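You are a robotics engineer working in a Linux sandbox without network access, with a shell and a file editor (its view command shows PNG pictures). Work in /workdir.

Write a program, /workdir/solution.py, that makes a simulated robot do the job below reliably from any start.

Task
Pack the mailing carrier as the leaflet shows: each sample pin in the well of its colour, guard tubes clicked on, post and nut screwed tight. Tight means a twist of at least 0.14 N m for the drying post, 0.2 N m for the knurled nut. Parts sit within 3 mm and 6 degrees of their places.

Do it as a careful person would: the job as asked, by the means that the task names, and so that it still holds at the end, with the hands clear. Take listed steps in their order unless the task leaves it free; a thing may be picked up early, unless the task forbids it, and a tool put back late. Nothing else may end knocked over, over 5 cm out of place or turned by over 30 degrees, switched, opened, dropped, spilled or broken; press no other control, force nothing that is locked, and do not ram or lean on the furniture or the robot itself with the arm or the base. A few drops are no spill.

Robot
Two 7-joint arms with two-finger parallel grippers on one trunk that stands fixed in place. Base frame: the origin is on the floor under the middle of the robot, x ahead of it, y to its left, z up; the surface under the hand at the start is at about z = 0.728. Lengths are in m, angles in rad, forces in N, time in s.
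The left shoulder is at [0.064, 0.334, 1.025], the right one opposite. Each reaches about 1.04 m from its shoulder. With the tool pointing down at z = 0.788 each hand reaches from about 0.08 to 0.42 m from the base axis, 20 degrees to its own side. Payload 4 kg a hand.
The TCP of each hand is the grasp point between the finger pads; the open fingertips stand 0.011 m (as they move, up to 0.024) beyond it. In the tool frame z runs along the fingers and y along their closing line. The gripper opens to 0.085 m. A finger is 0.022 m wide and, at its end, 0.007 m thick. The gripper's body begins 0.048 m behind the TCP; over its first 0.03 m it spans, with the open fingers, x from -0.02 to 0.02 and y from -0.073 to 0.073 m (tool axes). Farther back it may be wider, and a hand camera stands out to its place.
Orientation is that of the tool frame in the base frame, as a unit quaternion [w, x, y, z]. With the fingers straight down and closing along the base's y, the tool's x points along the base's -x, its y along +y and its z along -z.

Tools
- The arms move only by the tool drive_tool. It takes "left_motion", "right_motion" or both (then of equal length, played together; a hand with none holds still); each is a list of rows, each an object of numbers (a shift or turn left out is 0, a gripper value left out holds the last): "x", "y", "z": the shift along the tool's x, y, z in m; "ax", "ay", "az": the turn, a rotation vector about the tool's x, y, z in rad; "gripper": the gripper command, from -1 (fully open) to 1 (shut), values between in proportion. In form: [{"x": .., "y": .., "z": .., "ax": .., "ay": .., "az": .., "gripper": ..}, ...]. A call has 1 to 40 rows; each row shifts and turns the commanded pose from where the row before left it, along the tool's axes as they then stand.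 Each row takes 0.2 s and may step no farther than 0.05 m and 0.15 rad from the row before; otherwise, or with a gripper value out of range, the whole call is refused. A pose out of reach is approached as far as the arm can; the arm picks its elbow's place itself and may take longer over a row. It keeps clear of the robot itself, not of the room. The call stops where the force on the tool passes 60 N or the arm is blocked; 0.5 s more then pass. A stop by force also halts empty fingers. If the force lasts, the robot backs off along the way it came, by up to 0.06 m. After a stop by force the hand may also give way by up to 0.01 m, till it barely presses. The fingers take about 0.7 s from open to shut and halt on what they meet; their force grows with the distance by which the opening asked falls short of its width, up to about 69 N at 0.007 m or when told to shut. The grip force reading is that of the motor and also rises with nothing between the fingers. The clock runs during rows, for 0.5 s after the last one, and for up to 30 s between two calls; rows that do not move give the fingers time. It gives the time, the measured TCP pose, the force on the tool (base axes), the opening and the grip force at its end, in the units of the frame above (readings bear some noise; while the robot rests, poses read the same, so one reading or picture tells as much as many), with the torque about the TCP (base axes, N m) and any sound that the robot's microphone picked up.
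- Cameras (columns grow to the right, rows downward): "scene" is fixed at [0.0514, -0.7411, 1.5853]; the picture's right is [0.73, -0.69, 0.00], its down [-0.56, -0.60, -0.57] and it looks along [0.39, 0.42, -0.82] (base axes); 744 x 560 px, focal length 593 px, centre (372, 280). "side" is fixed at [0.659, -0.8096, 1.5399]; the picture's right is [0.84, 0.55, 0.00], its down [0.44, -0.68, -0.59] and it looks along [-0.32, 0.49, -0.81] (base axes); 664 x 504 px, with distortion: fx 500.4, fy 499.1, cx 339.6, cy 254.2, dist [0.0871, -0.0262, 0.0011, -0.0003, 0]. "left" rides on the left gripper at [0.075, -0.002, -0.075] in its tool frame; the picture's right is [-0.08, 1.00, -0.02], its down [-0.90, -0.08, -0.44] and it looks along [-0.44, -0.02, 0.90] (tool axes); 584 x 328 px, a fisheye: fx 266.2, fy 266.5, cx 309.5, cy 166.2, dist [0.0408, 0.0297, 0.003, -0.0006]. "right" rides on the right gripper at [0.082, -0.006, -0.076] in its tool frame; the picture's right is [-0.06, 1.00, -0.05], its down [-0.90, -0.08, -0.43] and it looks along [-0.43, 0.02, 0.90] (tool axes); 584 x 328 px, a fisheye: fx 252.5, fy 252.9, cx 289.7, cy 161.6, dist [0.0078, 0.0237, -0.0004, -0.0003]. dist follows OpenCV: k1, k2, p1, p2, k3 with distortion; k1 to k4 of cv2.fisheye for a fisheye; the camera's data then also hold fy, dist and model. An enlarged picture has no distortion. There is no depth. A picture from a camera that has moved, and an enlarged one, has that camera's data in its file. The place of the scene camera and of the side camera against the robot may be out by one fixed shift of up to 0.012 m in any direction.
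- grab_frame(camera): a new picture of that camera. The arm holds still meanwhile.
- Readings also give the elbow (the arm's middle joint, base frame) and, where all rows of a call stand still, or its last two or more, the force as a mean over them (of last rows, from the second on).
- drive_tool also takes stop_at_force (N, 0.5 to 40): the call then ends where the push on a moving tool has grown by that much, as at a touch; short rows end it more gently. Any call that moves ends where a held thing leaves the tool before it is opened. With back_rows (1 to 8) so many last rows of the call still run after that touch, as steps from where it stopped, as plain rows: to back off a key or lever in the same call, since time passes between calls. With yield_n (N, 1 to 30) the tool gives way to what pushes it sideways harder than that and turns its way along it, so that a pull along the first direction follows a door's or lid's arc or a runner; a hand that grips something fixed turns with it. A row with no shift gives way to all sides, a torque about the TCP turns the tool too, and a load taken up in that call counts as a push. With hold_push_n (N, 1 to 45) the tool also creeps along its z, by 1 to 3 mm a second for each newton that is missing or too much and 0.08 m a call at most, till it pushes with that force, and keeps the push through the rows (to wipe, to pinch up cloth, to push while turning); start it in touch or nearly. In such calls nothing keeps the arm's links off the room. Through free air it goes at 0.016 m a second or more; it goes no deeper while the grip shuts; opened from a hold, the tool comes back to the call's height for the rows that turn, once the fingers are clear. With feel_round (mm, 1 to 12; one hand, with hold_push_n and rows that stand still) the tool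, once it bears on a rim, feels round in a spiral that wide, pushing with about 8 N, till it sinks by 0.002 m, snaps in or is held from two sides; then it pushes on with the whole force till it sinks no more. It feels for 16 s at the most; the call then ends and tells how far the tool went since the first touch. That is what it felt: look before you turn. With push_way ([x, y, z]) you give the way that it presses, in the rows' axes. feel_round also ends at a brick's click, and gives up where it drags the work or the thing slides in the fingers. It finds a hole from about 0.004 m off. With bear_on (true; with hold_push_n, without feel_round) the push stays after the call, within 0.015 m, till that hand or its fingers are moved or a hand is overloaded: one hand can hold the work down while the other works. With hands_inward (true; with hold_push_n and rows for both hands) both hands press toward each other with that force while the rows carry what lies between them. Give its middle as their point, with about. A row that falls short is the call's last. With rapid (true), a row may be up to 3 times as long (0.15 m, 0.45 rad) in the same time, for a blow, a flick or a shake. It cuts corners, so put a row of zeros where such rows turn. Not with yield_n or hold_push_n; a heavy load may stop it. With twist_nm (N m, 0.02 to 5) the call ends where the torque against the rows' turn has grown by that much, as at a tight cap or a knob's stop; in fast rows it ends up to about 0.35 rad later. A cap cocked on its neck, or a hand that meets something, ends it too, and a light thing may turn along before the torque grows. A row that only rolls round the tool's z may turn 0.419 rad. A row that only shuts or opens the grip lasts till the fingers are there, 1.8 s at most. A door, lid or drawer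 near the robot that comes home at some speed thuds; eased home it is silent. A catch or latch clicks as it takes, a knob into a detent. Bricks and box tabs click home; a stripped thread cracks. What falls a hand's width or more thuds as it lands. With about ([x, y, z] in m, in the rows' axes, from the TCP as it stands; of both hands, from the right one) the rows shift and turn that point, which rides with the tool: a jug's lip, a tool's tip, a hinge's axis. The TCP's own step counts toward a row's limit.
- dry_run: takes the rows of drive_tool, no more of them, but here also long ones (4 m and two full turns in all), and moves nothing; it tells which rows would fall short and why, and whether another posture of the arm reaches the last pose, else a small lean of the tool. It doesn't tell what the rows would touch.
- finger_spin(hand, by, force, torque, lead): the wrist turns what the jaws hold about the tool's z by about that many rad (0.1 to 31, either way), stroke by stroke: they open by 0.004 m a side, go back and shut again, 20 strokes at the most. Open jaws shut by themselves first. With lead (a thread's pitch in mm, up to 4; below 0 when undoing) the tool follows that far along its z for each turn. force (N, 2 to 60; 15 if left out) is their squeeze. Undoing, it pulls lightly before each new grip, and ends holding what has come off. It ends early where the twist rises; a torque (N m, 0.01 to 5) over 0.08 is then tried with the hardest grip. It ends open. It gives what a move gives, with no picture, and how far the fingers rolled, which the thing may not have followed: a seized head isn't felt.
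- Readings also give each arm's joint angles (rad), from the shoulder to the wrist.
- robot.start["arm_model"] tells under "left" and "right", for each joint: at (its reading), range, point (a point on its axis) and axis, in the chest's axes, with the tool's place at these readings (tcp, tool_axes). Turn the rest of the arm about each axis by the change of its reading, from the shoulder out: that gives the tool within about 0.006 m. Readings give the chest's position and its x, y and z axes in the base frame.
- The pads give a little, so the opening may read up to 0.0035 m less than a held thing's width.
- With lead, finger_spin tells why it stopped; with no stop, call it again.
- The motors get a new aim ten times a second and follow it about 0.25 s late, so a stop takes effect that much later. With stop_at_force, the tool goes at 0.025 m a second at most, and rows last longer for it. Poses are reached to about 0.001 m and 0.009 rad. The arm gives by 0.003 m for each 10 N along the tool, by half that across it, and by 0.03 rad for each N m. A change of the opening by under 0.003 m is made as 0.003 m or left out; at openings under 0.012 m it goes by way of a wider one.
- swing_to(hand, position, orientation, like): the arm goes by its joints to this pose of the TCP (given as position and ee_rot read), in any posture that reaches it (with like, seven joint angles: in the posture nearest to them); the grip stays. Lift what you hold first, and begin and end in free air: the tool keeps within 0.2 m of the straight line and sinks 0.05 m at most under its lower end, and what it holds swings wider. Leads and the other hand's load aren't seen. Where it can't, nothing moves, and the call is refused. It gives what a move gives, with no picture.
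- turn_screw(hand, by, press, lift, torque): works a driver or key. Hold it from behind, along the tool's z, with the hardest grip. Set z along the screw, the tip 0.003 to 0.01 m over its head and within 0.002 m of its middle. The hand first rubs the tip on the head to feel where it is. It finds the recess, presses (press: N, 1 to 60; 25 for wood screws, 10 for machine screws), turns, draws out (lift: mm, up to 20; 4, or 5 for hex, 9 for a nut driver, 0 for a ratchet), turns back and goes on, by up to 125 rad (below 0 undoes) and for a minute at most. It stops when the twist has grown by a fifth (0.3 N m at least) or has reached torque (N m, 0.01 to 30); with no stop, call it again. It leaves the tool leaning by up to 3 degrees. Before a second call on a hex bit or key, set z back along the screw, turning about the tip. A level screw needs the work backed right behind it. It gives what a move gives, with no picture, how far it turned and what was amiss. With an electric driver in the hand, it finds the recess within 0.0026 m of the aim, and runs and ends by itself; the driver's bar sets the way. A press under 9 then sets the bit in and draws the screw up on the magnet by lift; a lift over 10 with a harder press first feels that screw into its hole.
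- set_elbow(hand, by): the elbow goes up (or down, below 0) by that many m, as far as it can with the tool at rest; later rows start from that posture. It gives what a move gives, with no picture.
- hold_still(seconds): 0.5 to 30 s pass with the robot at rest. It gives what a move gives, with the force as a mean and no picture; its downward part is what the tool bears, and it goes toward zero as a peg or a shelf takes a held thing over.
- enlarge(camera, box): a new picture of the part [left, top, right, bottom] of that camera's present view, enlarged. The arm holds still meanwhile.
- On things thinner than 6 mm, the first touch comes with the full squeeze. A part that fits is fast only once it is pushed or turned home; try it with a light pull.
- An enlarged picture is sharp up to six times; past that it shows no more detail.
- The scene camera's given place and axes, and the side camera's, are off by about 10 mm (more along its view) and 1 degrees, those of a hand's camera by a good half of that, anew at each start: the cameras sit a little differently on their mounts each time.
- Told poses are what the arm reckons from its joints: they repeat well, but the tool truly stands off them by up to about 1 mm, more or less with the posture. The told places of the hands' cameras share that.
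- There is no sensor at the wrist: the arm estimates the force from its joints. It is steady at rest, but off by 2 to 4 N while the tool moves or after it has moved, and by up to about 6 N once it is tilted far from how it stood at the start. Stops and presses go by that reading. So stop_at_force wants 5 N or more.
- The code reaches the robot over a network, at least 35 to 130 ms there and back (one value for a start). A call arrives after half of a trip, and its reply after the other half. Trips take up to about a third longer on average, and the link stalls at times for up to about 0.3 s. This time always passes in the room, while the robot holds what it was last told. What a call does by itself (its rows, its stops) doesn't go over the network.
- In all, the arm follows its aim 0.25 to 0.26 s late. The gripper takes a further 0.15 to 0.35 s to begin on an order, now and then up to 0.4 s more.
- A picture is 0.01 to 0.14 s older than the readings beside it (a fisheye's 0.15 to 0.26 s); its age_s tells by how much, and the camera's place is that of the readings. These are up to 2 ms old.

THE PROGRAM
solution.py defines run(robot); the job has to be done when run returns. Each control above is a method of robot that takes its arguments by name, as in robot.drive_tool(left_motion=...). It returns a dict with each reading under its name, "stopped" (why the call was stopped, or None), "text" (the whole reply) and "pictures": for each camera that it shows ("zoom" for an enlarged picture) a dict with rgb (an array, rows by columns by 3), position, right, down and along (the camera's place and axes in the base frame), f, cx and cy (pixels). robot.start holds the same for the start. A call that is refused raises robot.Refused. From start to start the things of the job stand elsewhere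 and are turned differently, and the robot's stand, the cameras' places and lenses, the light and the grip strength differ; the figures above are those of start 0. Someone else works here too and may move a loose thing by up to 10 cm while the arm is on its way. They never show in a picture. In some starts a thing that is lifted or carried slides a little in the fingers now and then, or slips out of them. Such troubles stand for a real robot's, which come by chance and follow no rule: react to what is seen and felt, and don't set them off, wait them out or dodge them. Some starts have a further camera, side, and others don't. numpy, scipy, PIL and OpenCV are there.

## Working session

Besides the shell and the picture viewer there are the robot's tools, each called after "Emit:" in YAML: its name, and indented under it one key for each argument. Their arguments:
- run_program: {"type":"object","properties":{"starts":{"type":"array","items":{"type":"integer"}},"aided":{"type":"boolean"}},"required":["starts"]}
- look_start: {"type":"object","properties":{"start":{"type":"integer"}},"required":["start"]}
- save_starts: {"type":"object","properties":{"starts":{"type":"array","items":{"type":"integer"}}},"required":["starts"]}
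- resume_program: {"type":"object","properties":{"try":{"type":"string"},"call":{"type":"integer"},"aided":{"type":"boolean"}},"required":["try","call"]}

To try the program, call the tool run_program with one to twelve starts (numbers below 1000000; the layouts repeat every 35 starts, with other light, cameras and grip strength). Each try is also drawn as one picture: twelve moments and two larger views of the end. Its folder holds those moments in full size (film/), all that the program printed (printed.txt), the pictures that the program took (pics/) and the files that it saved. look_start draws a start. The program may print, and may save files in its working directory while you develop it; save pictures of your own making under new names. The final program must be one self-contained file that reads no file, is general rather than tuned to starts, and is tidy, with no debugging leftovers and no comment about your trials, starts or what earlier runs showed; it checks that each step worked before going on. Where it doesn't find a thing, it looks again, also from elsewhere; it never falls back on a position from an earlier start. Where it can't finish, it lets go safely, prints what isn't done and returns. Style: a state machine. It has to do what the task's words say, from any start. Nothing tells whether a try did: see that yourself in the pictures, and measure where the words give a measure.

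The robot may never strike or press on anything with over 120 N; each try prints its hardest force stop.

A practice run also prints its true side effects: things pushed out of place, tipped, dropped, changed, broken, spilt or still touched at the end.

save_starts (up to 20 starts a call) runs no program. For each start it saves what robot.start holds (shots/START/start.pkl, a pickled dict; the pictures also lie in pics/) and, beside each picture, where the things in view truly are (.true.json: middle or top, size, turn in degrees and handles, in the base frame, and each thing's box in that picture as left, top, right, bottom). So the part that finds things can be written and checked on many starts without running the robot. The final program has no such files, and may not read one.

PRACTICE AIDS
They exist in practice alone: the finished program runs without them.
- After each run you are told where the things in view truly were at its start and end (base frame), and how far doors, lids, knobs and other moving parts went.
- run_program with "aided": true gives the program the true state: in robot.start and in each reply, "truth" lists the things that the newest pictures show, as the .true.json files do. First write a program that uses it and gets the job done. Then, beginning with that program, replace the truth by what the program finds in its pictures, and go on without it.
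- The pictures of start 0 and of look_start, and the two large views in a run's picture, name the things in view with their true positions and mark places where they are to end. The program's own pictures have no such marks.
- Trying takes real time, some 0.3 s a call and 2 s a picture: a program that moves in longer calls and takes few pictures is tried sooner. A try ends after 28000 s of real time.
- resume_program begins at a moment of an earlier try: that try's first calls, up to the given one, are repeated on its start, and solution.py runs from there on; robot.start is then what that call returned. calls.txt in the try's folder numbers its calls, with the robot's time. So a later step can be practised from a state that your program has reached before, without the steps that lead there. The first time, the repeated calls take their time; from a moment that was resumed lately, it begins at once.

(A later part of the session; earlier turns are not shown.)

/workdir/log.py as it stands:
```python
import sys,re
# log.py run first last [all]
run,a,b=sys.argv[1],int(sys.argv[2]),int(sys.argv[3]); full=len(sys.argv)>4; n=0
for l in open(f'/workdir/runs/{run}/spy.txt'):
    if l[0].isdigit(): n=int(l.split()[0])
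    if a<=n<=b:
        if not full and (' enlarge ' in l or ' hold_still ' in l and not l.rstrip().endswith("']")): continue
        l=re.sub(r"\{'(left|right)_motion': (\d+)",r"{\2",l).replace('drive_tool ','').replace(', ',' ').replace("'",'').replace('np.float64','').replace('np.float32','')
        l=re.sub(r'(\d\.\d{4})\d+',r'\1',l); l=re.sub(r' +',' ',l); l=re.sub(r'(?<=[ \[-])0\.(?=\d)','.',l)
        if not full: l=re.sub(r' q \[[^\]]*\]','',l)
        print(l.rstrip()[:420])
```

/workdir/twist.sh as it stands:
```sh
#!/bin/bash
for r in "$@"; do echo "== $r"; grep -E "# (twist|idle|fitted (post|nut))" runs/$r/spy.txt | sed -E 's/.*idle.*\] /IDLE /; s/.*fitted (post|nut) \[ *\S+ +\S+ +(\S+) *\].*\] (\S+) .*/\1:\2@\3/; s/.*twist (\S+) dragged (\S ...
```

```bash
cd /workdir && cat src/90_machine.py
```

```text
# ---------------------------------------------------------------------------------------------
# The state machine
# ---------------------------------------------------------------------------------------------

class Packer:
    """Each state is a method that does its piece, checks it and returns the next state.

    find_base > calibrate > find_leaflet, and then for each of the leaflet's steps:
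    choose (> search, inspect) > approach > take > carry > align > insert > fasten > check.
    From fasten, a tube goes by click (> press_cap), the post and the nut by screw > tighten.
    A part that has to be turned over or got out of the way goes from carry to set_down.
    Any Setback leads to recover (> find_carrier), and too many in a row to give_up. The end is finish.
    """

    PATIENCE = 14

    def __init__(self, robot):
        self.cell = Cell(robot)
        self.steps = leaflet_steps(1.0)
        self.survey = self.planner = self.plan = self.way_back = self.agenda = self.uncovered = None
        self.inspected, self.undone = [], []
        self.attempts = self.not_found = 0

    def run(self):
        state = self.find_base
        while state:
            try:
                state = state() if self.attempts < self.PATIENCE else self.give_up()
            except (Setback, np.linalg.LinAlgError) as setback:
                print(f"{state.__name__}: {setback}")
                self.attempts += 1
                state = self.recover
        print("not done: " + ", ".join(step.kind for step in self.undone) if self.undone
              else "the carrier is packed")

    @property
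    def arm(self):
        return self.plan.grip.arm

    # Getting to know the table

    def find_base(self):
        cell = self.cell
        between = flat(np.mean([arm.chain.shoulder for arm in cell.arms], axis=0)) + [0.52, 0, cell.table]
        for offset in ((0, 0, 0), (0, -0.24, 0), (0, 0.24, 0), (-0.2, 0.12, 0), (-0.2, -0.12, 0), (0.12, 0, 0)):
            arm = cell.look_down(between + offset, 0.45)
            picture = arm and arm.look(between + offset, 0.23)
            pose = picture and spot_carrier(picture, SHAPES["base"], between + offset, 0.18,
                                            np.arange(-0.05, 0.06, 0.01))
            if pose:
                cell.carrier = Part("base", SHAPES["base"], pose)
                cell.clutter = cell.unknown_ground()
                return self.calibrate
        raise Setback("the carrier base was not found")

    def calibrate(self):
        cell = self.cell
        shape, guess, middle = cell.carrier.shape, cell.carrier.pose, cell.carrier.middle
        sightings, hues = {arm: [] for arm in cell.arms}, {arm: [] for arm in cell.arms}
        for arm in sorted(cell.arms, key=lambda arm: length(arm.tool.p - middle)):
            poses = cell.viewpoints(arm, middle, (-25, -5, 15, 35), (0.23, 0.3, 0.4), (-0.3, 0.3))
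            for pose in telling_views(arm, middle, poses, 7):
                cell.travel(arm, pose)
                picture = arm.look(middle, 0.085)
                found = picture and spot_carrier(picture, shape, guess.p, 0.04, np.arange(-0.03, 0.035, 0.01))
                if found:
                    sixths = np.round(azimuth_of((found.R.T @ guess.R)[:, 0]) / (60 * DEG))
                    found = found.rolled(sixths * 60 * DEG)
                    sightings[arm].append((camera_pose(picture.data), picture.camera.inverse() @ found))
                    hues[arm].append(well_hues(picture, shape, found))
            if len(sightings[arm]) < 4:
                raise Setback("the base could not be measured from enough sides")
        corrections, pose, scale = solve_mounts(list(sightings.values()), guess)
        for arm, correction in zip(cell.arms, corrections):
            arm.correction = correction
        shapes = {kind: shape.scaled(scale) for kind, shape in SHAPES.items()}
        cell.carrier, cell.table = Part("base", shapes["base"], pose), pose.p[2]
        self.steps, self.uncovered = leaflet_steps(scale), shapes["base"]
        self.planner = Planner(cell, scale)
        self.survey = Survey(cell, shapes, {arm: middle_hue(seen) for arm, seen in hues.items()}, self.steps)
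        return self.find_leaflet

    def find_leaflet(self):
        behind = self.cell.carrier.pose.p + [0.1, 0, 0]
        arm = self.cell.look_down(behind, 0.55)
        if arm:
            self.survey.map_from(arm, behind, 0.33)
        return self.choose

    def find_carrier(self):
        """Finds the carrier again when it has been moved; the colours of its wells tell its turn."""
        carrier = self.cell.carrier
        arm = self.cell.look_down(carrier.pose.p, 0.36 + 0.02 * self.attempts, self.arm)
        picture = arm and arm.look(carrier.middle, 0.17)
        pose = picture and spot_carrier(picture, self.uncovered, carrier.pose.p, 0.13, levels=[0.0],
                                        sixths=6, least_support=0.42)
        if not pose:
            raise Setback("the carrier was not found again")
        level = Pose(flat(pose.p) + UP * self.cell.table, turn(UP * azimuth_of(pose.R[:, 0])))
        carrier.support, carrier.pose = 1.0, min(map(level.rolled, around(6)), key=lambda pose: np.nansum(
            hue_gap(well_hues(picture, self.survey.shapes["base"], pose), self.survey.hues[arm])))
        return self.choose

    def search(self):
        if self.agenda is None:
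            self.agenda = self.survey.agenda()
        if self.agenda:
            self.agenda.pop(0)()
        else:
            self.not_found = self.survey.missing()
            self.attempts += 3
        return self.choose

    def inspect(self):
        """Looks again at the ground where the hand is about to go."""
        places = [self.plan.part.middle] if self.plan.step else [self.plan.goal.p, self.plan.part.middle]
        for place in places:
            if not near_any(place, self.inspected, 0.03):
                self.survey.inspect(place, self.arm)
                self.inspected.append(place)
                return self.choose
        return self.approach

    # Fetching a part

    def due(self, part):
        """The step that the part can serve now; of several, the one farthest from the robot."""
        def vacant(step):
            seated = replace(part, pose=Pose(self.seat(step), np.eye(3)))
            return not any(other.support and other is not part and other.overlaps(seated) for other in self.cell.parts)

        steps = [step for step in self.steps if step.kind == self.steps[0].kind and step.sort == part.sort]
        return max(filter(vacant, steps), key=lambda step: self.seat(step)[0], default=None)

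    def seat(self, step):
        return self.cell.carrier.pose.outward(step.seat)

    def precedence(self, part):
        return (self.survey.doubts(part), not self.cell.aboard(part), not part.pose.upright,
                not near_any(part.middle, self.inspected, 0.03), length(part.middle - self.cell.carrier.middle))

    def choose(self):
        if not self.steps:
            return self.finish
        if self.survey.missing() > self.not_found:
            return self.search
        cell, plans = self.cell, []
        self.agenda, self.not_found = None, self.survey.missing()
        parts = [part for part in cell.parts if part.support and self.due(part)]
        for part in sorted(parts, key=self.precedence):
            plans.append(self.planner.plan(part, self.due(part), cell.arms))
            if plans[-1] and (cell.aboard(part) or plans[-1].cost < (0.5 if part.pose.upright else 1.6) * DETOUR):
                break
        plan = cheapest(plans)
        if not plan or plan.grip.cost > MAKESHIFT:
            plan = next(filter(None, map(self.planner.make_room, parts)), plan)
        if not plan:
            self.survey.fallen.add(self.steps[0].kind)
            self.survey.refuted += parts
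            self.not_found = 0
            for part in parts:
                self.survey.inspect(part.middle, None)
            raise Setback(f"there is no {self.steps[0].kind} that can be taken")
        self.plan = plan
        return self.inspect

    def approach(self):
        """Hovers over the part and plans anew from a close look. A part that is not due is merely in the way."""
        arm, kind, grip, was_due = self.arm, self.plan.part.kind, self.plan.grip, self.due(self.plan.part)
        self.cell.travel(arm, grip.tool.shifted(UP * HOVER), grip.opening)
        part = self.survey.confirm(arm, self.plan.part)
        if not part or (was_due and not self.due(part)):
            raise Setback(f"the {kind} is not where it was")
        plan = (self.planner.plan(part, self.due(part), [arm]) if was_due else
                self.planner.put_away(part, self.planner.usable_grips(part, [arm]), [self.plan.footing]))
        if not plan:
            raise Setback(f"the {kind} cannot be taken as planned")
        self.plan = plan
        return self.take

    def take(self):
        arm, part, grip = self.arm, self.plan.part, self.plan.grip
        self.cell.travel(arm, grip.tool.shifted(UP * HOVER), grip.opening)
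        arm.move(grip.tool.shifted(UP * 0.03), step=0.015)
        picture = arm.look(part.middle, part.shape.reach + 0.008)
        fit = fit_resting(picture, part.shape, part.pose, screens=[self.cell.carrier])
        shift = fit.pose.outward(part.shape.middle) - part.middle
        if fit.support < 0.5 or length(shift) > 4 * MM:
            raise Setback(f"the {part.kind} has shifted")
        part.pose, goal = fit.pose, grip.tool.shifted(shift)
        self.planner.tried.append(grip)
        arm.move(goal.shifted(UP * 0.025), goal, step=0.005, stop_at_force=7)
        if length(arm.tool.p - goal.p) > 3 * MM:
            raise Setback("the fingers met something")
        arm.sounds, self.way_back = "", Plan(part, grip, goal, part.footing)
        self.close_fingers()
        self.planner.note_place(part.footing)
        return self.fasten if self.on_seat() else self.carry

    def close_fingers(self):
        arm, part = self.arm, self.plan.part
        arm.load, arm.in_hand = part, arm.tool.inverse() @ part.pose
        arm.grip(self.plan.grip.width - HANDLING[part.kind].squeeze * MM)
        if arm.squeeze < 4 or (arm.squeeze < 15 and part.kind != "washer"):
            arm.grip(arm.opening - (HANDLING[part.kind].squeeze + 2) * MM)
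        if not self.holding():
            raise Setback(f"the {part.kind} is not between the fingers")

    def holding(self):
        return self.arm.squeeze > 3 and abs(self.arm.opening - self.plan.grip.width) < 0.4 * self.plan.grip.width

    def measure_load(self):
        """Sees how the part sits in the fingers; it may have slid or swung between them, and rubber squashes."""
        arm, part = self.arm, self.arm.load
        part.pose = arm.tool @ arm.in_hand
        picture = arm.look(part.middle, part.shape.reach + 0.008)
        if not picture or not self.holding():
            raise Setback(f"the {part.kind} has left the fingers")
        squashes = [0.0] + [1.01 - arm.opening / self.plan.grip.width] * (part.kind == "washer")
        fit = max((fit_held(picture, part.shape, arm.in_hand, squash) for squash in squashes),
                  key=lambda fit: fit.support)
        if fit.support < 0.45:
            part.support = 0.0
            raise Setback(f"the {part.kind} does not show in the fingers")
        arm.in_hand, part.pose = picture.tool.inverse() @ fit.pose, fit.pose

    def measure_carrier(self):
        """Measures the base and what stands on it. They show through the cover, too."""
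        arm, carrier, shape = self.arm, self.cell.carrier, self.uncovered
        picture = arm.look(carrier.pose.outward(shape.middle), shape.reach)
        screens = [arm.load] if arm.load and arm.load.kind != "cover" else []
        fits = []
        for shift in (0.0, *4 * MM * heading(around(6))):
            guesses = (carrier.pose.shifted(shift).rolled(-angle * DEG) for angle in sorted(range(-28, 29, 4), key=abs))
            fits.append(best_fit(picture, shape, guesses, [5 * MM, 5 * MM, 2 * MM, 1e-5, 1e-5, 0.1],
                                 carrier.support - 0.06, screens=screens))
            if fits[-1].support > min(0.7 * carrier.support, 0.5):
                break
        fit = max(fits, key=lambda fit: fit.support)
        if fit.support < (0.4 if self.plan.part.kind in UNDER_COVER else 0.25):
            carrier.support = 0.0
            raise Setback("the carrier is not where it was")
        carrier.pose, carrier.support = fit.pose, fit.support

    def carry(self):
        """Brings the part toward its seat; if it or the carrier has been lost from sight, to a free place."""
        arm, part = self.arm, self.plan.part
        arm.rise(0.04, step=0.012)
        step = part.support and self.cell.carrier.support and self.due(part)
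        if step:
            self.measure_load()
        part.pose, held = arm.tool @ arm.in_hand, replace(self.plan.grip, tool=arm.tool)
        planned = [] if self.plan.step else [self.plan.footing]
        self.plan = ((step and self.planner.plan(part, step, [arm], held))
                     or self.planner.put_away(part, [held], planned + self.planner.rest_places(part)) or self.way_back)
        step = self.plan.step
        self.cell.travel(arm, self.plan.goal.shifted(UP * (self.planner.clear_height(step) if step else 0.03)))
        return self.align if step else self.set_down

    def tool_for(self, foot):
        """The tool pose at which the held part stands upright on foot."""
        held = self.arm.tool @ self.arm.in_hand
        return self.arm.tool.turned(turn_onto(held.axis, UP), held.p).shifted(foot - held.p)

    def let_go(self, then=()):
        arm = self.arm
        arm.ease_off()
        if arm.load:
            arm.load.pose, arm.load = arm.tool @ arm.in_hand, None
        arm.drive([arm.grip_row(self.plan.grip.opening), *then])

    def set_down(self):
        arm, part, footing = self.arm, self.plan.part, self.plan.footing
        if part.support:
            self.measure_load()
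        part.pose = arm.tool @ arm.in_hand
        goal = self.tool_for(footing) if part.pose.upright else arm.tool.shifted(UP * (footing - part.footing))
        if arm.move(goal.shifted(UP * 0.012), step=0.005, stop_at_force=8):
            arm.move(goal.shifted(-UP * 0.5 * MM), step=0.002, stop_at_force=6)
        self.let_go()
        arm.rise(0.05, step=0.012)
        self.attempts += 1
        return self.choose

    # Fitting a part

    def align(self):
        arm, entry = self.arm, HANDLING[self.plan.part.kind].entry * self.planner.mm
        for height in (entry + 0.008, entry + 0.002):
            self.measure_load()
            self.measure_carrier()
            goal = self.tool_for(self.seat(self.plan.step))
            arm.move(goal.shifted(UP * max((arm.aim.p - goal.p)[2], height)), goal.shifted(UP * height), step=0.008)
        return self.insert

    def height(self):
        """How far the part is over its seat."""
        return (self.plan.part.pose.p - self.seat(self.plan.step))[2]

    def on_seat(self):
        """Whether the part is as far onto its seat as it goes without being pressed or turned."""
        part, step = self.plan.part, self.plan.step
        return (step and near_any(part.pose.p, [self.seat(step)], 8 * MM) and part.pose.upright
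                and self.height() < HANDLING[part.kind].entered * self.planner.mm)

    def insert(self):
        """Lowers the part onto its seat. Where it catches on a rim, it is wiggled or felt in."""
        arm, part = self.arm, self.plan.part
        for coax in (self.wiggle, self.wiggle, arm.feel_in):
            part.pose, goal = arm.tool @ arm.in_hand, self.tool_for(self.seat(self.plan.step))
            arm.move(goal.shifted(UP * self.height()), goal.shifted(-UP * 1.5 * MM),
                     step=0.004 if part.kind == "cover" else 0.002, stop_at_force=8)
            part.pose = arm.tool @ arm.in_hand
            if not self.on_seat():
                coax()
                arm.ease_off()
            self.measure_load()
            self.measure_carrier()
            if self.on_seat():
                return self.fasten
        raise Setback(f"the {part.kind} does not go onto its seat")

    def wiggle(self):
        self.arm.press(8, self.arm.rows_round(self.plan.part.pose.p, (-0.11, 0.11, 0), 0.06))

    def fasten(self):
        return {"tube": self.click, "post": self.screw, "nut": self.screw}.get(self.plan.part.kind, self.check)

    def press_home(self):
        """Presses harder and harder, until the snap is heard or the fingers slide. Tells if it was heard."""
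        arm, level = self.arm, self.arm.tool.p[2]
        for push in (14, 22, 30, 38, 45):
            if "snap" in arm.sounds or arm.tool.p[2] < level - 5 * MM:
                break
            if push == 22:
                arm.grip(0.0)
            arm.press(push)
        return "snap" in arm.sounds

    def click(self):
        return self.check if self.press_home() else self.press_cap

    def press_cap(self):
        """Presses on the tube's cap with the tips of the shut fingers."""
        arm = self.arm
        cap = self.seat(self.plan.step) + UP * self.plan.part.shape.height
        self.let_go()
        arm.rise(0.04, step=0.012)
        arm.grip(0.0)
        lowest = arm.tool.outward(np.array([-11 * MM * np.clip(6 * arm.tool.R[2, 0], -1, 1), 0, fingertip(0.0)]))
        goal = arm.tool.shifted(cap - lowest)
        arm.move(goal.shifted(UP * 0.008), goal.shifted(-UP * 2 * MM), step=0.002, stop_at_force=7)
        self.press_home()
        arm.ease_off()
        arm.rise(0.01)
        return self.check

    def free_turn(self, way, tool=None):
        """How far the hand can go round the seat that way, 1 being the way that tightens."""
        arm, seat, obstacles = self.arm, self.seat(self.plan.step), self.cell.obstacles(self.plan.part)
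        boxes = arm.boxes(self.plan.grip.opening)[4:]
        limit = max(1.8 - way * arm.chain.signs[6] * arm.joints[6], 0.0)
        for angle in np.arange(0, limit, 0.1):
            pose = (tool or arm.aim).swung(way * (angle + 0.1), seat)
            if arm.chain.posture(pose) is None or self.cell.gaps(pose, boxes, obstacles)[0].min() < 3 * MM:
                return angle
        return limit

    def stroke(self, angle, turn_step=0.14):
        return self.arm.rows_round(self.seat(self.plan.step), np.linspace(0, angle, 20)[1:], turn_step)

    def measure_fitted(self, heights):
        """Measures the part where it is on the carrier, starting from those heights over its seat."""
        part = self.plan.part
        self.measure_carrier()
        guesses = [Pose(self.seat(self.plan.step) + UP * height, np.eye(3)) for height in heights]
        picture = self.arm.look(guesses[0].outward(part.shape.middle), part.shape.reach + 0.008)
        fit = best_fit(picture, part.shape, guesses, [0.5 * MM, 0.5 * MM, 4 * MM, 0.03, 0.03, 0.01], 0.75,
                       screens=[self.cell.carrier])
        if fit.support < 0.45:
            raise Setback(f"the {part.kind} does not show on its seat")
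        part.pose = fit.pose

    def wind_back(self):
        self.let_go(then=self.stroke(-self.free_turn(-1)))

    def take_again(self):
        """Lets go of the part on its thread, winds back and takes it anew; if it is far off, with a leaning hand."""
        arm, height = self.arm, self.height()
        self.wind_back()
        self.measure_fitted(height + np.array([0, -2, 2]) * MM)
        plumb = replace(self.plan.part, pose=Pose(self.seat(self.plan.step) + UP * self.height(), np.eye(3)))
        tools = [self.planner.standing_grip(plumb, azimuth_of(arm.tool.R[:, 0]), tilt * DEG).tool
                 for tilt in (0, 7, 14, 21)]
        arm.move(max((tool for tool in tools if arm.chain.posture(tool.shifted(UP * 8 * MM)) is not None),
                     key=lambda tool: self.free_turn(1, tool) - 3 * tool.R[2, 0], default=tools[-1]), step=0.004)
        self.close_fingers()

    def screw(self):
        """Runs the part down its thread, stroke by stroke, until it is about to bear."""
        arm, carrier, in_vain, lowest = self.arm, self.cell.carrier, 0.0, self.height()
        start, slippery = carrier.pose.R[:, 0], False
        while self.height() > (1.6 if slippery else 1) * MM:
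            angle = min(self.free_turn(1), (self.height() - 0.7 * MM) / THREAD_PITCH * 2 * np.pi)
            if slippery:
                arm.press(12, self.stroke(angle))
            else:
                arm.drive(arm.rows_through([arm.aim.shifted(-UP * 1.2 * MM)], 0.01) + self.stroke(angle))
            self.take_again()
            slippery |= angle_between(start, carrier.pose.R[:, 0]) > 1.5 * DEG
            in_vain += max(angle, 0.5)
            if self.height() < lowest - 0.4 * MM:
                in_vain, lowest = 0.0, self.height()
            if in_vain > 4 * np.pi:
                raise Setback(f"the {self.plan.part.kind} does not run down its thread")
        return self.tighten

    def idle_twist(self):
        """What the twist reads, on average, while the open hand goes round the way that tightens."""
        arm, readings = self.arm, []
        self.wind_back()
        for angle in [self.free_turn(1) / 16] * 12:
            arm.drive(self.stroke(angle, 0.06) + [{}] * 2)
            readings.append(arm.moment[2])
        self.take_again()
        return np.mean(readings)

    def tighten(self):
        """Twists on in small steps, with the carrier pressed to the table so that it does not turn along."""
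        arm, carrier, least = self.arm, self.cell.carrier, LEAST_TWIST[self.plan.part.kind]
        idle, push, twists, slips = self.idle_twist(), 14, [], 0
        while len(twists) < 45 and slips < 4:
            slid = (self.seat(self.plan.step) - (arm.tool @ arm.in_hand).p)[2] > 3.5 * MM
            if slid:
                slips, push = slips + 1, max(push - 5, 8)
            if slid or self.free_turn(1) < 0.25:
                self.take_again()
            if not arm.pressing:
                arm.grip(0.0)
            before, angle = carrier.pose.R[:, 0], 0.12 if twists and twists[0] > 1.5 * least else 0.25
            arm.press(push, self.stroke(angle, 0.035), twist_nm=STALL_TWIST)
            twists.insert(0, 0.7 * STALL_TWIST if "torque grew" in arm.reply["text"] else arm.moment[2] - idle)
            self.measure_carrier()
            counts = np.arange(len(twists)) + 1
            if (np.cumsum(twists) / counts - TWIST_DOUBT / np.sqrt(counts)).max() > 1.2 * least:
                return self.check
            if angle_between(before, carrier.pose.R[:, 0]) > 3 * DEG:
                push = min(push + 9, 41)
        if np.convolve(twists, [1 / 3] * 3).max() < least:
            raise Setback(f"the {self.plan.part.kind} does not get tight")
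        return self.check

    def check(self):
        step, part, carrier = self.plan.step, self.plan.part, self.cell.carrier
        self.let_go()
        self.arm.rise(0.05, step=0.012)
        self.measure_fitted([0, 3 * MM])
        if length(part.pose.p - self.seat(step)) > 2.8 * MM or angle_between(part.pose.axis, UP) > 4 * DEG:
            raise Setback(f"the {part.kind} is not home on its seat")
        carrier.shape = carrier.shape.joined(part.shape, step.seat)
        if part.kind in UNDER_COVER:
            self.uncovered = carrier.shape
        self.cell.parts.remove(part)
        self.steps.remove(step)
        self.attempts, self.inspected, self.planner.tried, self.cell.caution = 0, [], [], {}
        return self.choose

    # Setbacks and the end

    def recover(self):
        """Finds out whether the part is still held, and gets the hand into free air."""
        self.inspected = []
        if self.plan is None:
            return self.choose if self.survey or not self.steps else self.find_base
        arm, part = self.arm, self.plan.part
        arm.ease_off()
        if arm.load:
            part.pose = arm.tool @ arm.in_hand
        if arm.load and self.on_seat():
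            self.let_go()
        elif arm.load and not self.holding():
            self.let_go()
            part.pose, part.support = part.shape.resting(part.pose.R, flat(part.middle) + UP * self.cell.table), 0.0
        if arm.tool.p[2] < self.cell.table + 0.19:
            arm.rise(0.04, step=0.012)
        if arm.load:
            return self.carry
        return self.choose if self.cell.carrier.support or not self.steps else self.find_carrier

    def give_up(self):
        """Drops the steps that are left, so that a held part is put away; failing that, lowers it where it is."""
        self.attempts = self.PATIENCE - 4
        if self.steps:
            self.undone, self.steps[:] = list(self.steps), []
            return self.recover
        if self.plan and self.arm.load:
            self.arm.move(self.arm.aim.shifted(-UP * 0.3), step=0.005, stop_at_force=7)
            self.let_go()
            self.arm.rise(0.1, step=0.012)
        return None

    def finish(self):
        for arm in self.cell.arms:
            self.cell.park(arm)


def run(robot):
    Packer(robot).run()
```

```bash
cd /workdir && ./twist.sh 026_start{108,116,114,113,115} 2>&1
```

```text
== 026_start108
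5.16@6 4.5@6 4.03@6 3.38@6 2.76@6 2.13@6 1.46@6 0.7@6 0.75@6 IDLE -0.09 T0.06 T0.08 T0.08 T0.03 T0.11 T0.07 T-0.08 T-0.04 T0.06 T-0.03 T0.05 T-0.1 T0.0 T0.03 T0.12 0.08@6 T0.09 T0.18 T0.34(d9.3,p14) T0.56(d6.71,p23) 0.12@-10 n7.@-10 n6.31@-10 n5.87@-10 n5.09@-10 n4.56@-10 n3.81@-10 n3.15@-10 n2.56@-10 n1.96@-10 n1.27@-10 n0.84@-10 n0.8@-10 IDLE -0.07 T0.01 T0.09 T0.05 T0.0 T0.11 T0.0 T0.03 T-0.03 T0.08 T0.08 T0.04 T-0.04 T0.18 T-0.02 n0.04@-10 T0.06 T0.16(d3.67,p14) T-0.08(d3.24,p23) T0.37(d1.36,p32) T-0.32(d0.85,p32) T0.32(d1.24,p32) T0.0(d1.1,p32) T0.1(d2.54,p32) n0.14@-23 T-0.03(d11.87,p27) T0.23(d7.74,p36) T0.42(d0.11,p41) n-0.12@-43 T0.18(d5.39,p36) T0.43(d8.87,p41) T0.18(d4.15,p41) n-0.@-62 T-0.06(d8.06,p36) T0.42(d1.3,p41) n-0.23@-73 T0.22(d5.53,p36) n0.26@-79 
== 026_start116
5.28@19 4.56@19 4.@18 3.35@18 2.7@17 2.16@16 1.39@16 1.43@16 IDLE -0.02 T0.12 T-0.01 T0.1 T-0.04 T0.08 T-0.06 T-0.16 T-0.01 T0.08 T-0.1 T0.06 T0.02 T0.04 T-0.01 0.92@15 T-0.08 T-0.12 T-0.06 T0.06 T0.18 T0.02 T-0.06 T-0.1 T0.04 T0.08 T0.02 T0.12 T-0.1 T-0.16 0.03@15 T0.02 T0.08 T0.08 T0.14 T0.0(d0.56,p14) T0.34(d11.42,p14) T0.34(d5.72,p23) 0.06@-2 n8.21@-2 n7.78@-4 n6.91@-4 n6.29@-4 n5.7@-5 n5.15@-5 n4.51@-6 n3.78@-6 n3.37@-7 n2.64@-7 n1.77@-7 n1.33@-7 n1.2@-7 IDLE 0.07 T0.11 T0.03 T0.06 T0.04 T0.01 T-0.01 T-0.06 T0.08 T0.01 T0.09 T0.04 T-0.02 T-0.02 T-0.06 n0.52@-7 T0.04 T-0.07 T0.04 T-0.01 T-0.05 T0.02 T-0.03 T0.02 T0.04 T0.06 T0.07 T0.05(d0.56,p14) T0.12 T0.17 n0.76@-8 T0.14(d2.6,p14) T0.09(d3.88,p14) T0.27(d0.16,p23) T0.24(d0.87,p23) T0.17(d1.48,p23) T0.53(d11.25,p23) n0.2@-29 
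== 026_start114
5.16@-2 4.52@-3 3.89@-3 3.31@-3 2.64@-3 2.09@-3 1.36@-3 0.75@-3 0.96@-3 IDLE -0.09 T-0.03 T-0.01 T0.03 T-0.03 T0.1 T0.0 T-0.01 T-0.16 T0.03 T-0.02 T0.04 T0.09 T0.19 T0.17(d6.63,p14) 0.13@-10 T0.42(d2.99,p23) 0.23@-13 n8.13@-13 n7.62@-13 n6.96@-13 n6.02@-13 n5.66@-13 n5.19@-14 n4.25@-14 n3.58@-14 n2.93@-14 n2.66@-14 n1.91@-14 n1.04@-15 n0.67@-15 n1.03@-15 IDLE -0.08 T-0.05 T0.1 T-0.06 T0.01 T-0.04 T-0.07 T-0.08 T0.14 T0.25 T0.07 T-0.06(d0.85,p14) T0.31 T0.13 T0.14(d1.78,p14) T0.2(d5.35,p14) n0.14@-23 T0.15(d1.68,p23) T0.4(d0.83,p23) T0.42(d1.0,p23) n0.83@-27 
== 026_start113
3.11@18 2.44@18 1.77@17 1.19@17 0.42@17 0.39@17 IDLE 0.01 T0.1 T0.09 T0.09 T0.07 T0.14 T0.12 T0.1 T0.06 T0.02 T-0.06 T0.04 T-0.03 T0.08 T0.18 0.03@17 T-0.01 T0.06 T0.11 T0.05 T-0.12 T0.02 T-0.04 T0.09 T0.06 T0.14 T0.09 T0.35(d0.88,p14) T0.46(d5.2,p14) -0.33@10 n7.16@10 n6.44@10 n5.76@10 n4.95@10 n4.51@10 n3.97@10 n2.98@10 n2.55@10 n1.82@10 n1.38@10 n0.66@10 n0.62@10 IDLE 0.01 T0.1 T0.01 T0.04 T0.05 T-0.04 T-0.04 T-0.05 T-0.09 T-0.01 T0.02 T-0.01 T0.02 n-0.23@10 T0.0(d0.04,p9) T0.01(d0.05,p9) T0.04(d0.03,p9) T0.16(d0.22,p9) T0.19(d0.68,p9) T0.2(d0.09,p9) T0.29(d0.06,p9) T0.34(d6.85,p9) T0.29(d0.52,p18) n-0.2@1 T0.22(d2.89,p13) T0.21(d0.07,p13) n-0.32@-1 T0.07(d4.57,p8) T0.13(d0.14,p17) n-0.09@-5 T0.22(d4.5,p12) n0.07@-10 
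== 026_start115
2.55@54 2.28@54 1.78@55 1.2@55 0.91@55 0.93@55 IDLE 0.11 T-0.09 T0.12 T-0.06 T0.01 T-0.1 T-0.02 T-0.05 T0.09 T0.2 T0.0 T0.04 T0.08 T0.06 T0.04 T0.0 -0.19@55 T0.06 T-0.11 T-0.09 T0.06 T0.01 T-0.02 T-0.08 T-0.02 T-0.03 T-0.09 T0.0 T0.03 T-0.21 T-0.02 -0.86@54 T0.02 T0.04 T0.29(d5.5,p14) T0.46(d5.19,p23) -1.38@43 n6.41@43 n5.96@43 n5.46@42 n4.87@42 n4.18@42 n3.45@42 n2.9@42 n2.46@42 n1.99@42 n1.51@42 n0.78@42 n0.45@42 IDLE -0.07 T-0.04 T-0.12 T0.05 T-0.03 T0.04 T0.1 T0.14 T-0.02 T-0.08 T-0.23 T-0.08 T-0.05 T0.07 T-0.11 T-0.15 n0.2@42 T0.14 T0.09 T0.15 T-0.11(d0.64,p14) T-0.06(d3.23,p14) T-0.21(d1.26,p23) T0.39(d0.97,p23) T0.4(d0.51,p23) T-0.23(d0.33,p23) T0.37(d0.28,p23) T0.31(d0.11,p23) T0.42(d0.79,p23) T0.42(d4.42,p23) n0.22@30 
```

```bash
cd /workdir && for r in 105 106 107 109 110 111 112; do ./twist.sh 026_start$r | tail -1 | rev | cut -c1-200 | rev; done; python3 log.py 026_start108 722 770 | cut -c1-220
```

```text
 # fit measure_carrier pic 233 sup .66 shown .97 moved [.45 .62 .1 ] deg .0
 # fit measure_fitted pic 234 sup .93 shown 1.0 moved [.53 .19 .13] deg .21
 # fitted tube [.48 .15 .13] .21 carrier [597.5 77.32 722.38] 7.96 .66
 # plan tube None [676. -34. 734.] [ .51 -.86 0. ] right tilt 55 w 48 cost 6.2 29.4 to [.413 -.013 .753] cpu 4.47
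725 1214.2 inspect/look_down/travel r {8} p [.3716 -.0741 .9131] F [.7 1.5 .1] M [-.3 .25 .28] w .0851 .0
 # plan tube None [676. -34. 734.] [ .51 -.86 0. ] right tilt 55 w 48 cost 6.4 29.8 to [.413 -.013 .753] cpu 4.38
728 1222.5 inspect/look_down/travel r {6} p [.6036 -.0449 .9136] F [.0 .9 .3] M [-.31 .14 -.04] w .0851 .1
 # plan tube None [676. -34. 736.] [ .51 -.86 -0. ] right tilt 55 w 48 cost 6.7 30.0 to [.413 -.013 .753] cpu 4.62
 # STATE approach
731 1232.3 state/approach/travel r {6} p [.6614 -.0424 .8171] F [.0 .3 -1.6] M [-.06 .16 -.07] w .0484 .0
 # fit approach pic 237 sup .82 shown 1.0 moved [ .51 .23 -3.17] deg .1
 # plan tube None [676. -34. 733.] [ .51 -.86 0. ] right tilt -27 w 30 cost 13.7 37.2 to [.405 -.007 .757] cpu 4.46
734 1241.9 take/travel r {15} p [.6637 -.03 .8247] F [1.5 -.5 -.1] M [.09 .07 -.07] w .0304 .1
735 1243.0 take r {3} p [.6628 -.0297 .7844] F [2.0 -.3 1.7] M [.09 .42 -.21] w .0304 .1
 # fit take pic 238 sup .0 shown .0 moved [0. 0. 0.] deg .0
 # SETBACK the tube has shifted
 # STATE recover
738 1245.6 state/recover/rise r {4} p [.6627 -.0302 .8244] F [1.6 -1.5 -.5] M [.16 .25 -.08] w .0304 .0
 # plan tube None [676. -34. 733.] [ .51 -.86 0. ] right tilt -27 w 30 cost 13.7 37.2 to [.405 -.007 .757] cpu 4.77
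739 1253.3 inspect/look_down/travel r {8} p [.4007 -.081 .9126] F [-.3 1.9 1.6] M [-.37 .1 .22] w .0851 .1
740 1254.4 look_down/travel/lift_elbow set_elbow r {by: .3} p [.4007 -.0809 .9118] F [-1.9 2.7 .1] M [-.51 -.12 .13] w .0851 .1 [right hand out of reach approached as far as the arm can: row 1]
 # plan tube None [676. -34. 733.] [ .51 -.86 0. ] right tilt -27 w 30 cost 13.8 37.5 to [.405 -.007 .757] cpu 4.5
743 1264.1 inspect/look_down/travel r {6} p [.6195 -.0813 .9136] F [-1.2 1.9 .7] M [-.46 -.03 .0] w .0851 .1
 # plan tube None [676. -35. 734.] [ .51 -.86 -0. ] right tilt 55 w 48 cost 6.3 29.6 to [.413 -.013 .753] cpu 4.6
 # STATE approach
746 1274.0 state/approach/travel r {7} p [.6615 -.0427 .8155] F [.6 .8 -2.8] M [-.03 -.03 -.02] w .0484 .0
 # fit approach pic 241 sup .74 shown 1.0 moved [ .56 .63 -1.11] deg .63
 # fit approach pic 241 sup .8 shown 1.0 moved [ .02 .01 -.17] deg .02
 # fit approach pic 241 sup .84 shown 1.0 moved [.61 .66 2.41] deg .61
 # plan tube None [676. -34. 733.] [ .5 -.86 -0. ] right tilt -27 w 30 cost 13.2 36.7 to [.405 -.007 .757] cpu 4.51
749 1283.6 take/travel r {15} p [.6627 -.0288 .8242] F [.6 .0 .3] M [-.02 .12 -.12] w .0304 .1
750 1284.7 take r {3} p [.6627 -.03 .7829] F [.6 .4 .6] M [-.03 .09 -.08] w .0304 .1
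 # fit take pic 242 sup .0 shown .0 moved [0. 0. 0.] deg .0
 # SETBACK the tube has shifted
 # STATE recover
753 1287.3 state/recover/rise r {4} p [.6631 -.0303 .8236] F [1.2 1.1 1.6] M [-.21 .37 -.34] w .0304 .0
 # plan tube None [676. -34. 733.] [ .5 -.86 -0. ] right tilt -27 w 30 cost 13.2 36.7 to [.405 -.007 .757] cpu 4.84
754 1295.1 inspect/look_down/travel r {8} p [.4003 -.0805 .9131] F [.6 .0 .5] M [-.1 .17 .18] w .0847 .0
755 1296.4 look_down/travel/lift_elbow set_elbow r {by: .3} p [.4003 -.0804 .9134] F [-1.1 1.9 .8] M [-.45 -.06 .13] w .0847 .0 [right hand out of reach approached as far as the arm can: row 1]
 # plan tube None [676. -34. 733.] [ .5 -.86 -0. ] right tilt -27 w 30 cost 13.3 37.0 to [.405 -.007 .757] cpu 4.77
758 1306.8 inspect/look_down/travel r {6} p [.6193 -.0802 .9129] F [-.5 .7 .2] M [-.19 .13 .12] w .0847 .1
 # plan tube None [676. -35. 734.] [ .51 -.86 0. ] right tilt 55 w 48 cost 6.3 29.6 to [.413 -.013 .753] cpu 4.55
 # STATE approach
761 1317.4 state/approach/travel r {8} p [.6622 -.0428 .8163] F [.1 1.4 -.8] M [-.15 .24 -.24] w .048 .1
 # fit approach pic 245 sup .87 shown 1.0 moved [ .79 .71 -1.56] deg .68
 # plan tube None [676. -34. 733.] [ .5 -.86 0. ] right tilt -27 w 30 cost 14.4 37.9 to [.405 -.007 .757] cpu 4.98
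764 1327.1 take/travel r {15} p [.6638 -.0301 .8245] F [.3 -.3 -.8] M [-.11 .04 -.01] w .0299 .1
765 1328.3 take r {3} p [.6636 -.0301 .783] F [-.2 -.7 -.1] M [.09 -.03 .07] w .0299 .0
 # fit take pic 246 sup .0 shown .0 moved [0. 0. 0.] deg .0
 # SETBACK the tube has shifted
 # STATE recover
768 1330.7 state/recover/rise r {4} p [.6628 -.0294 .8235] F [1.3 -1.4 -1.4] M [.09 .11 -.01] w .0299 .0
 # plan tube None [676. -34. 733.] [ .5 -.86 0. ] right tilt -27 w 30 cost 14.4 37.9 to [.405 -.007 .757] cpu 4.66
769 1337.6 inspect/look_down/travel r {8} p [.4004 -.0808 .9137] F [.7 .7 -.3] M [-.2 .24 .13] w .0851 .1bash: rev: command not found
bash: rev: command not found
bash: rev: command not found
bash: rev: command not found
bash: rev: command not found
bash: rev: command not found
bash: rev: command not found
bash: rev: command not found
bash: rev: command not found
bash: rev: command not found
bash: rev: command not found
bash: rev: command not found
bash: rev: command not found
bash: rev: command not found
```

```bash
cd /workdir && cat src/50_arm.py | sed -n 95,236p
```

```text
        """Whether the upper arm or the forearm has turned over."""
        return np.abs(self.joints[[2, 4]]).max() > 1.8

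    def boxes(self, opening=None):
        return hand_boxes(self.opening if opening is None else opening, self.mount.p)

    def note(self, reply):
        """Takes in a reply's readings. The commanded pose is not told, so it is tracked from them."""
        position, quaternion, joints, force, moment, self.opening, self.squeeze = (
            np.array(reply[f"{self.side}_{name}"]) for name in
            ("position", "ee_rot", "joint angles", "force", "moment", "opening", "finger_force"))
        self.reply, self.joints, self.force, self.moment = reply, joints, force, moment
        self.tool = Pose(position, Rotation.from_quat(np.roll(quaternion, -1)).as_matrix())
        on_track = (self.aim is not None and length(self.aim.p - position) < 1.8 * MM
                    and length(turn_vector(self.aim.R.T @ self.tool.R)) < 0.014)
        self.aim = self.aim.toward(self.tool, 0.35) if on_track else self.tool
        self.sounds += "".join(line for line in reply["text"].splitlines() if "heard" in line)
        self.settled = False
        return reply

    def settle(self):
        if not self.settled:
            self.note(self.command("hold_still", seconds=0.5))
            self.settled = True

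    def command(self, name, **arguments):
        try:
            return getattr(self.robot, name)(**arguments)
        except self.robot.Refused as refusal:
            raise Setback(f"{name} was refused: {refusal}") from refusal

    def drive(self, rows, **options):
        """Plays the rows. Returns whether they all ran."""
        for first in range(0, len(rows), 40):
            chunk = rows[first:first + 40]
            reply = self.command("drive_tool", **{f"{self.side}_motion": chunk}, **options)
            for row in chunk:
                self.aim = self.aim @ Pose(np.array([row.get(k, 0.0) for k in ("x", "y", "z")]),
                                           turn([row.get(k, 0.0) for k in ("ax", "ay", "az")]))
            self.note(reply)
            if reply["stopped"] or "out of reach" in reply["text"]:
                return False
        return True

    def rows_through(self, poses, step, turn_step=0.14):
        """Evenly paced rows along the line from the commanded pose through the poses."""
        poses = [self.aim, *poses]
        marks = np.cumsum([0] + [max(length(b.p - a.p) / step, length(turn_vector(a.R.T @ b.R)) / turn_step,
                                     1e-6) for a, b in itertools.pairwise(poses)])
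        places = np.interp(np.linspace(0, marks[-1], int(np.ceil(marks[-1])) + 1), marks, range(len(poses)))
        stops = [poses[i].toward(poses[i + 1], place - i)
                 for place, i in zip(places, np.minimum(places.astype(int), len(poses) - 2))]
        steps = (a.inverse() @ b for a, b in itertools.pairwise(stops))
        return [dict(zip(("x", "y", "z", "ax", "ay", "az"), map(float, [*s.p, *turn_vector(s.R)])))
                for s in steps]

    def move(self, *poses, step=0.03, **options):
        return self.drive(self.rows_through(poses, step), **options)

    def rise(self, height, step=0.03):
        if not self.move(self.aim.shifted(UP * height), step=step) and self.reply["stopped"]:
            raise Setback(self.reply["stopped"])

    def rows_round(self, point, angles, turn_step=0.14):
        """Rows that turn the hand round the plumb line through point, clockwise from above, to these angles."""
        return self.rows_through([self.aim.swung(angle, point) for angle in angles], 0.01, turn_step)

    def press(self, push, rows=(), **options):
        """Presses straight down with that force, plays the rows and reads the load at rest."""
        self.pressing = True
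        self.drive([{}] * 4 + list(rows) + [{}] * 2, hold_push_n=push, push_way=(-self.tool.R[2]).tolist(), **options)

    def feel_in(self):
        self.press(12, feel_round=3)

    def ease_off(self):
        """Takes the push off; else the hand would lunge once the fingers open."""
        if self.pressing:
            self.press(4)
            self.pressing = False

    def swing(self, pose):
        """Goes to the pose by the joints, into the plain posture. Returns whether the robot would."""
        quaternion = np.roll(Rotation.from_matrix(pose.R).as_quat(), 1)
        try:
            self.note(self.robot.swing_to(hand=self.side, position=pose.p.tolist(), orientation=quaternion.tolist(),
                                          like=self.chain.posture(pose).tolist()))
        except self.robot.Refused:
            return False
        return True

    def lift_elbow(self):
        if abs(self.joints[2]) > 0.5:
            self.note(self.command("set_elbow", hand=self.side, by=0.3))

    @staticmethod
    def grip_row(opening):
        return {"gripper": float(np.clip(1 - 2 * opening / WIDE_OPEN, -1, 1))}

    def grip(self, opening):
        self.drive([self.grip_row(opening)])

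    def look(self, point, radius):
        """An enlarged picture of the ball around point, or None if the camera does not see it."""
        self.settle()
        ray = (self.tool @ self.mount).inward(point)
        aside = np.tan(np.arcsin(min(radius / length(ray), 0.8))) * heading(around(12))
        rim = lens_pixels(self.lens, (aside + UP) @ turn_onto(UP, unit(ray)).T)
        size = np.array(self.lens["rgb"].shape[1::-1])
        low, high = np.clip(rim.min(axis=0), 0, size), np.clip(rim.max(axis=0), 0, size)
        if angle_between(ray, UP) > 58 * DEG or (high - low).min() < 0.4 * np.ptp(rim, axis=0).min():
            return None
        half = np.maximum((high - low) / 2, size[0] / 12)
        middle = np.clip((low + high) / 2, half, size - half)
        box = [int(round(edge)) for edge in (*(middle - half), *(middle + half))]
        data = self.command("enlarge", camera=self.side, box=box)["pictures"]["zoom"]
        self.mounts.append(self.tool.inverse() @ camera_pose(data))
        self.told_mount = self.told_mount.toward(self.mounts[-1], 1 / len(self.mounts))
        return self.posed(data, self.opening)

    def posed(self, data, opening):
        told = camera_pose(data)
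        return Picture(data, told @ self.correction, told @ self.told_mount.inverse(),
                       self.boxes(opening)[:9])

    def drawn_back(self, azimuth, reach):
        """The pose high over the table, fingers down, that far from the shoulder."""
        return Pose(flat(self.chain.shoulder) + reach * heading(azimuth) + UP * (ROUGH_TABLE_HEIGHT + 0.33),
                    tool_turn(azimuth, 0.0))

    def viewpoint(self, point, azimuth, tilt, distance, aside=0.0):
        """The tool pose that shows point clear of the fingers, aside rad off the picture's middle."""
        R = tool_turn(azimuth + azimuth_of(point - self.chain.shoulder), tilt)
        return Pose(point - R @ self.mount.outward(turn([0.18, aside, 0]) @ UP * distance), R)


def tool_turn(azimuth, tilt):
    """Fingers down with the camera toward azimuth; a positive tilt raises the camera's side."""
    x = heading(azimuth)
    return np.column_stack([x, np.cross(x, UP), -UP]) @ turn([0, tilt, 0])
```

```bash
cd /workdir && grep -E "# fitted" runs/026_start116/spy.txt | sed -E 's/.*fitted (\w+).*carrier (.*)/\1 \2/' | awk '{printf "%s | ", $0} END {print ""}' | sed -E 's/  +/ /g; s/([0-9]{3})\.[0-9]+/\1/g; s/ 0\.[0-9]+ \|/|/g' | cut -c1-2500; grep -n "STATE tighten" runs/026_start{108,113,116}/spy.txt | head; python3 log.py 026_start116 1225 1263 | grep -v "# fit " | cut -c1-200
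```

```text
pin [608 -18.48 733] 18.87| pin [608 -18.37 733 ] 18.89| pin [608 -18.23 733] 18.84| pin [608 -18.33 733] 18.88| pin [608 -17.7 733] 17.97| pin [610 -17.45 733] 18.98| tube [611 -16.57 733] 19.22| tube [613 -16.07 733 ] 19.87| tube [614 -17.2 732] 19.33| tube [617 -16.11 733] 19.78| tube [618 -15.27 734] 19.33| tube [621 -14.11 733] 19.02| post [619 -13.72 732] 19.12| post [619 -14.02 732] 19.07| post [619 -14.08 732] 18.86| post [619 -15.18 732] 18.38| post [619 -16.06 732] 17.27| post [620 -16.62 732] 16.47| post [621 -16.92 732 ] 16.32| post [621 -16.86 732] 16.3| post [622 -17.99 732] 15.88| post [623 -18.53 732] 15.82| post [626 -21.5 732] -2.77| cover [628 -21.76 733] -2.9| washer [628 -21.83 733] -2.87| nut [628 -22.33 733] -2.95| nut [629 -23.44 733] -4.74| nut [629 -23.05 733] -4.83| nut [629 -23.21 733] -4.8| nut [631 -22.68 733] -5.6| nut [631 -22.65 733] -5.62| nut [632 -21.91 733 ] -6.12| nut [633 -21.8 733] -6.33| nut [634 -20.7 733] -7.0| nut [635 -20.25 733 ] -7.27| nut [636 -19.46 733] -7.86| nut [636 -19.09 733] -7.86| nut [636 -19.05 733] -7.92| nut [638 -17.76 733] -7.88| nut [639 -16.92 733] -8.97| nut [642 -15.53 733] -29.71| 
1225 1948.4 tighten/press r {14 hold_push_n: 14 push_way: [-.0128 .0056 .9999] twist_nm: .6} p [.6395 -.0164 .8798] F [-1.8 -.6 12.8] M [-.09 -.15 .19] w .0281 69.6
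 # twist .12 dragged .46 slid 0 push 14
1228 1954.9 tighten/press r {14 hold_push_n: 14 push_way: [-.0130 .0054 .9999] twist_nm: .6} p [.6395 -.0164 .8797] F [-.6 -.2 13.3] M [.12 .12 .24] w .0281 69.8
 # twist .17 dragged .05 slid 0 push 14
1231 1958.6 let_go/ease_off/press r {6 hold_push_n: 4 push_way: [-.0150 .0066 .9998]} p [.6393 -.0166 .8797] F [-2.1 .1 5.1] M [.1 -.32 -.06] w .0281 69.6
1232 1965.3 take_again/wind_back/let_go r {26} p [.6384 -.0172 .874] F [1.4 .2 -1.3] M [-.09 .23 .03] w .0399 .2
 # fitted nut [-.35 .33 .76] 1.32 carrier [639.17 -16.92 733.36] -8.97 .6
1236 1976.7 tighten/take_again r {2} p [.6389 -.0174 .8806] F [1.6 -.4 -1.7] M [.02 .27 .02] w .0399 .0
1237 1978.6 take_again/close_fingers/grip r {1} p [.6391 -.0173 .8809] F [.5 -.7 -1.5] M [-.03 .24 -.02] w .0281 41.9
1238 1979.9 tighten/grip r {1} p [.6391 -.0173 .8809] F [-1.7 -1.0 -.1] M [.01 -.23 .08] w .0281 69.7
1239 1984.1 tighten/press r {14 hold_push_n: 14 push_way: [-.0027 -.0053 .9999] twist_nm: .6} p [.6408 -.0153 .8805] F [-.7 -2.9 16.6] M [.05 .56 .21] w .0281 69.7
 # twist .14 dragged 2.6 slid 0 push 14
1242 1989.4 tighten/press r {14 hold_push_n: 14 push_way: [-.0012 -.0088 .9999] twist_nm: .6} p [.6416 -.0155 .8808] F [1.1 1.3 13.0] M [-.41 .65 .16] w .0277 70.2
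 # twist .09 dragged 3.88 slid 0 push 14
1245 2004.7 tighten/press r {14 hold_push_n: 23 push_way: [-.0023 -.0086 .9999] twist_nm: .6} p [.6418 -.0152 .8801] F [-3.3 -3.9 22.8] M [.05 .04 .34] w .0277 70.8
 # twist .27 dragged .16 slid 0 push 23
1248 2011.0 tighten/press r {14 hold_push_n: 23 push_way: [-.0068 -.0165 .9998] twist_nm: .6} p [.6421 -.0147 .88] F [-2.5 -1.1 23.1] M [.11 -.06 .31] w .0277 70.3
 # twist .24 dragged .87 slid 0 push 23
1251 2017.9 tighten/press r {14 hold_push_n: 23 push_way: [-.0132 -.0161 .9997] twist_nm: .6} p [.6425 -.0145 .8798] F [-.6 -1.2 24.0] M [.27 .63 .24] w .0277 70.3
 # twist .17 dragged 1.48 slid 0 push 23
1254 2024.2 tighten/press r {14 hold_push_n: 23 push_way: [-.0169 -.0152 .9997] twist_nm: .6} p [.643 -.0143 .8796] F [.1 .5 23.3] M [-.14 .45 .6] w .0277 71.1
 # twist .53 dragged 11.25 slid 0 push 23
1257 2030.0 let_go/ease_off/press r {6 hold_push_n: 4 push_way: [-.0180 -.0149 .9997]} p [.6418 -.0153 .8795] F [4.9 .7 3.2] M [.14 .35 -.09] w .0277 70.3
1258 2031.6 check/let_go r {1} p [.6418 -.0153 .8794] F [.8 -2.4 -2.1] M [.25 .17 .08] w .0409 .0
1259 2033.2 check/rise r {5} p [.6395 -.0163 .9239] F [-.5 .6 -1.5] M [.0 -.07 -.08] w .0409 .0
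 # fitted nut [-.14 -.16 .2 ] 1.42 carrier [642.1 -15.53 733.73] -29.71 .62
1263 2039.7 finish/park r {16} p [.3134 -.4478 1.058] F [-.5 .8 -2.4] M [-.08 -.07 .01] w .0409 .1
```

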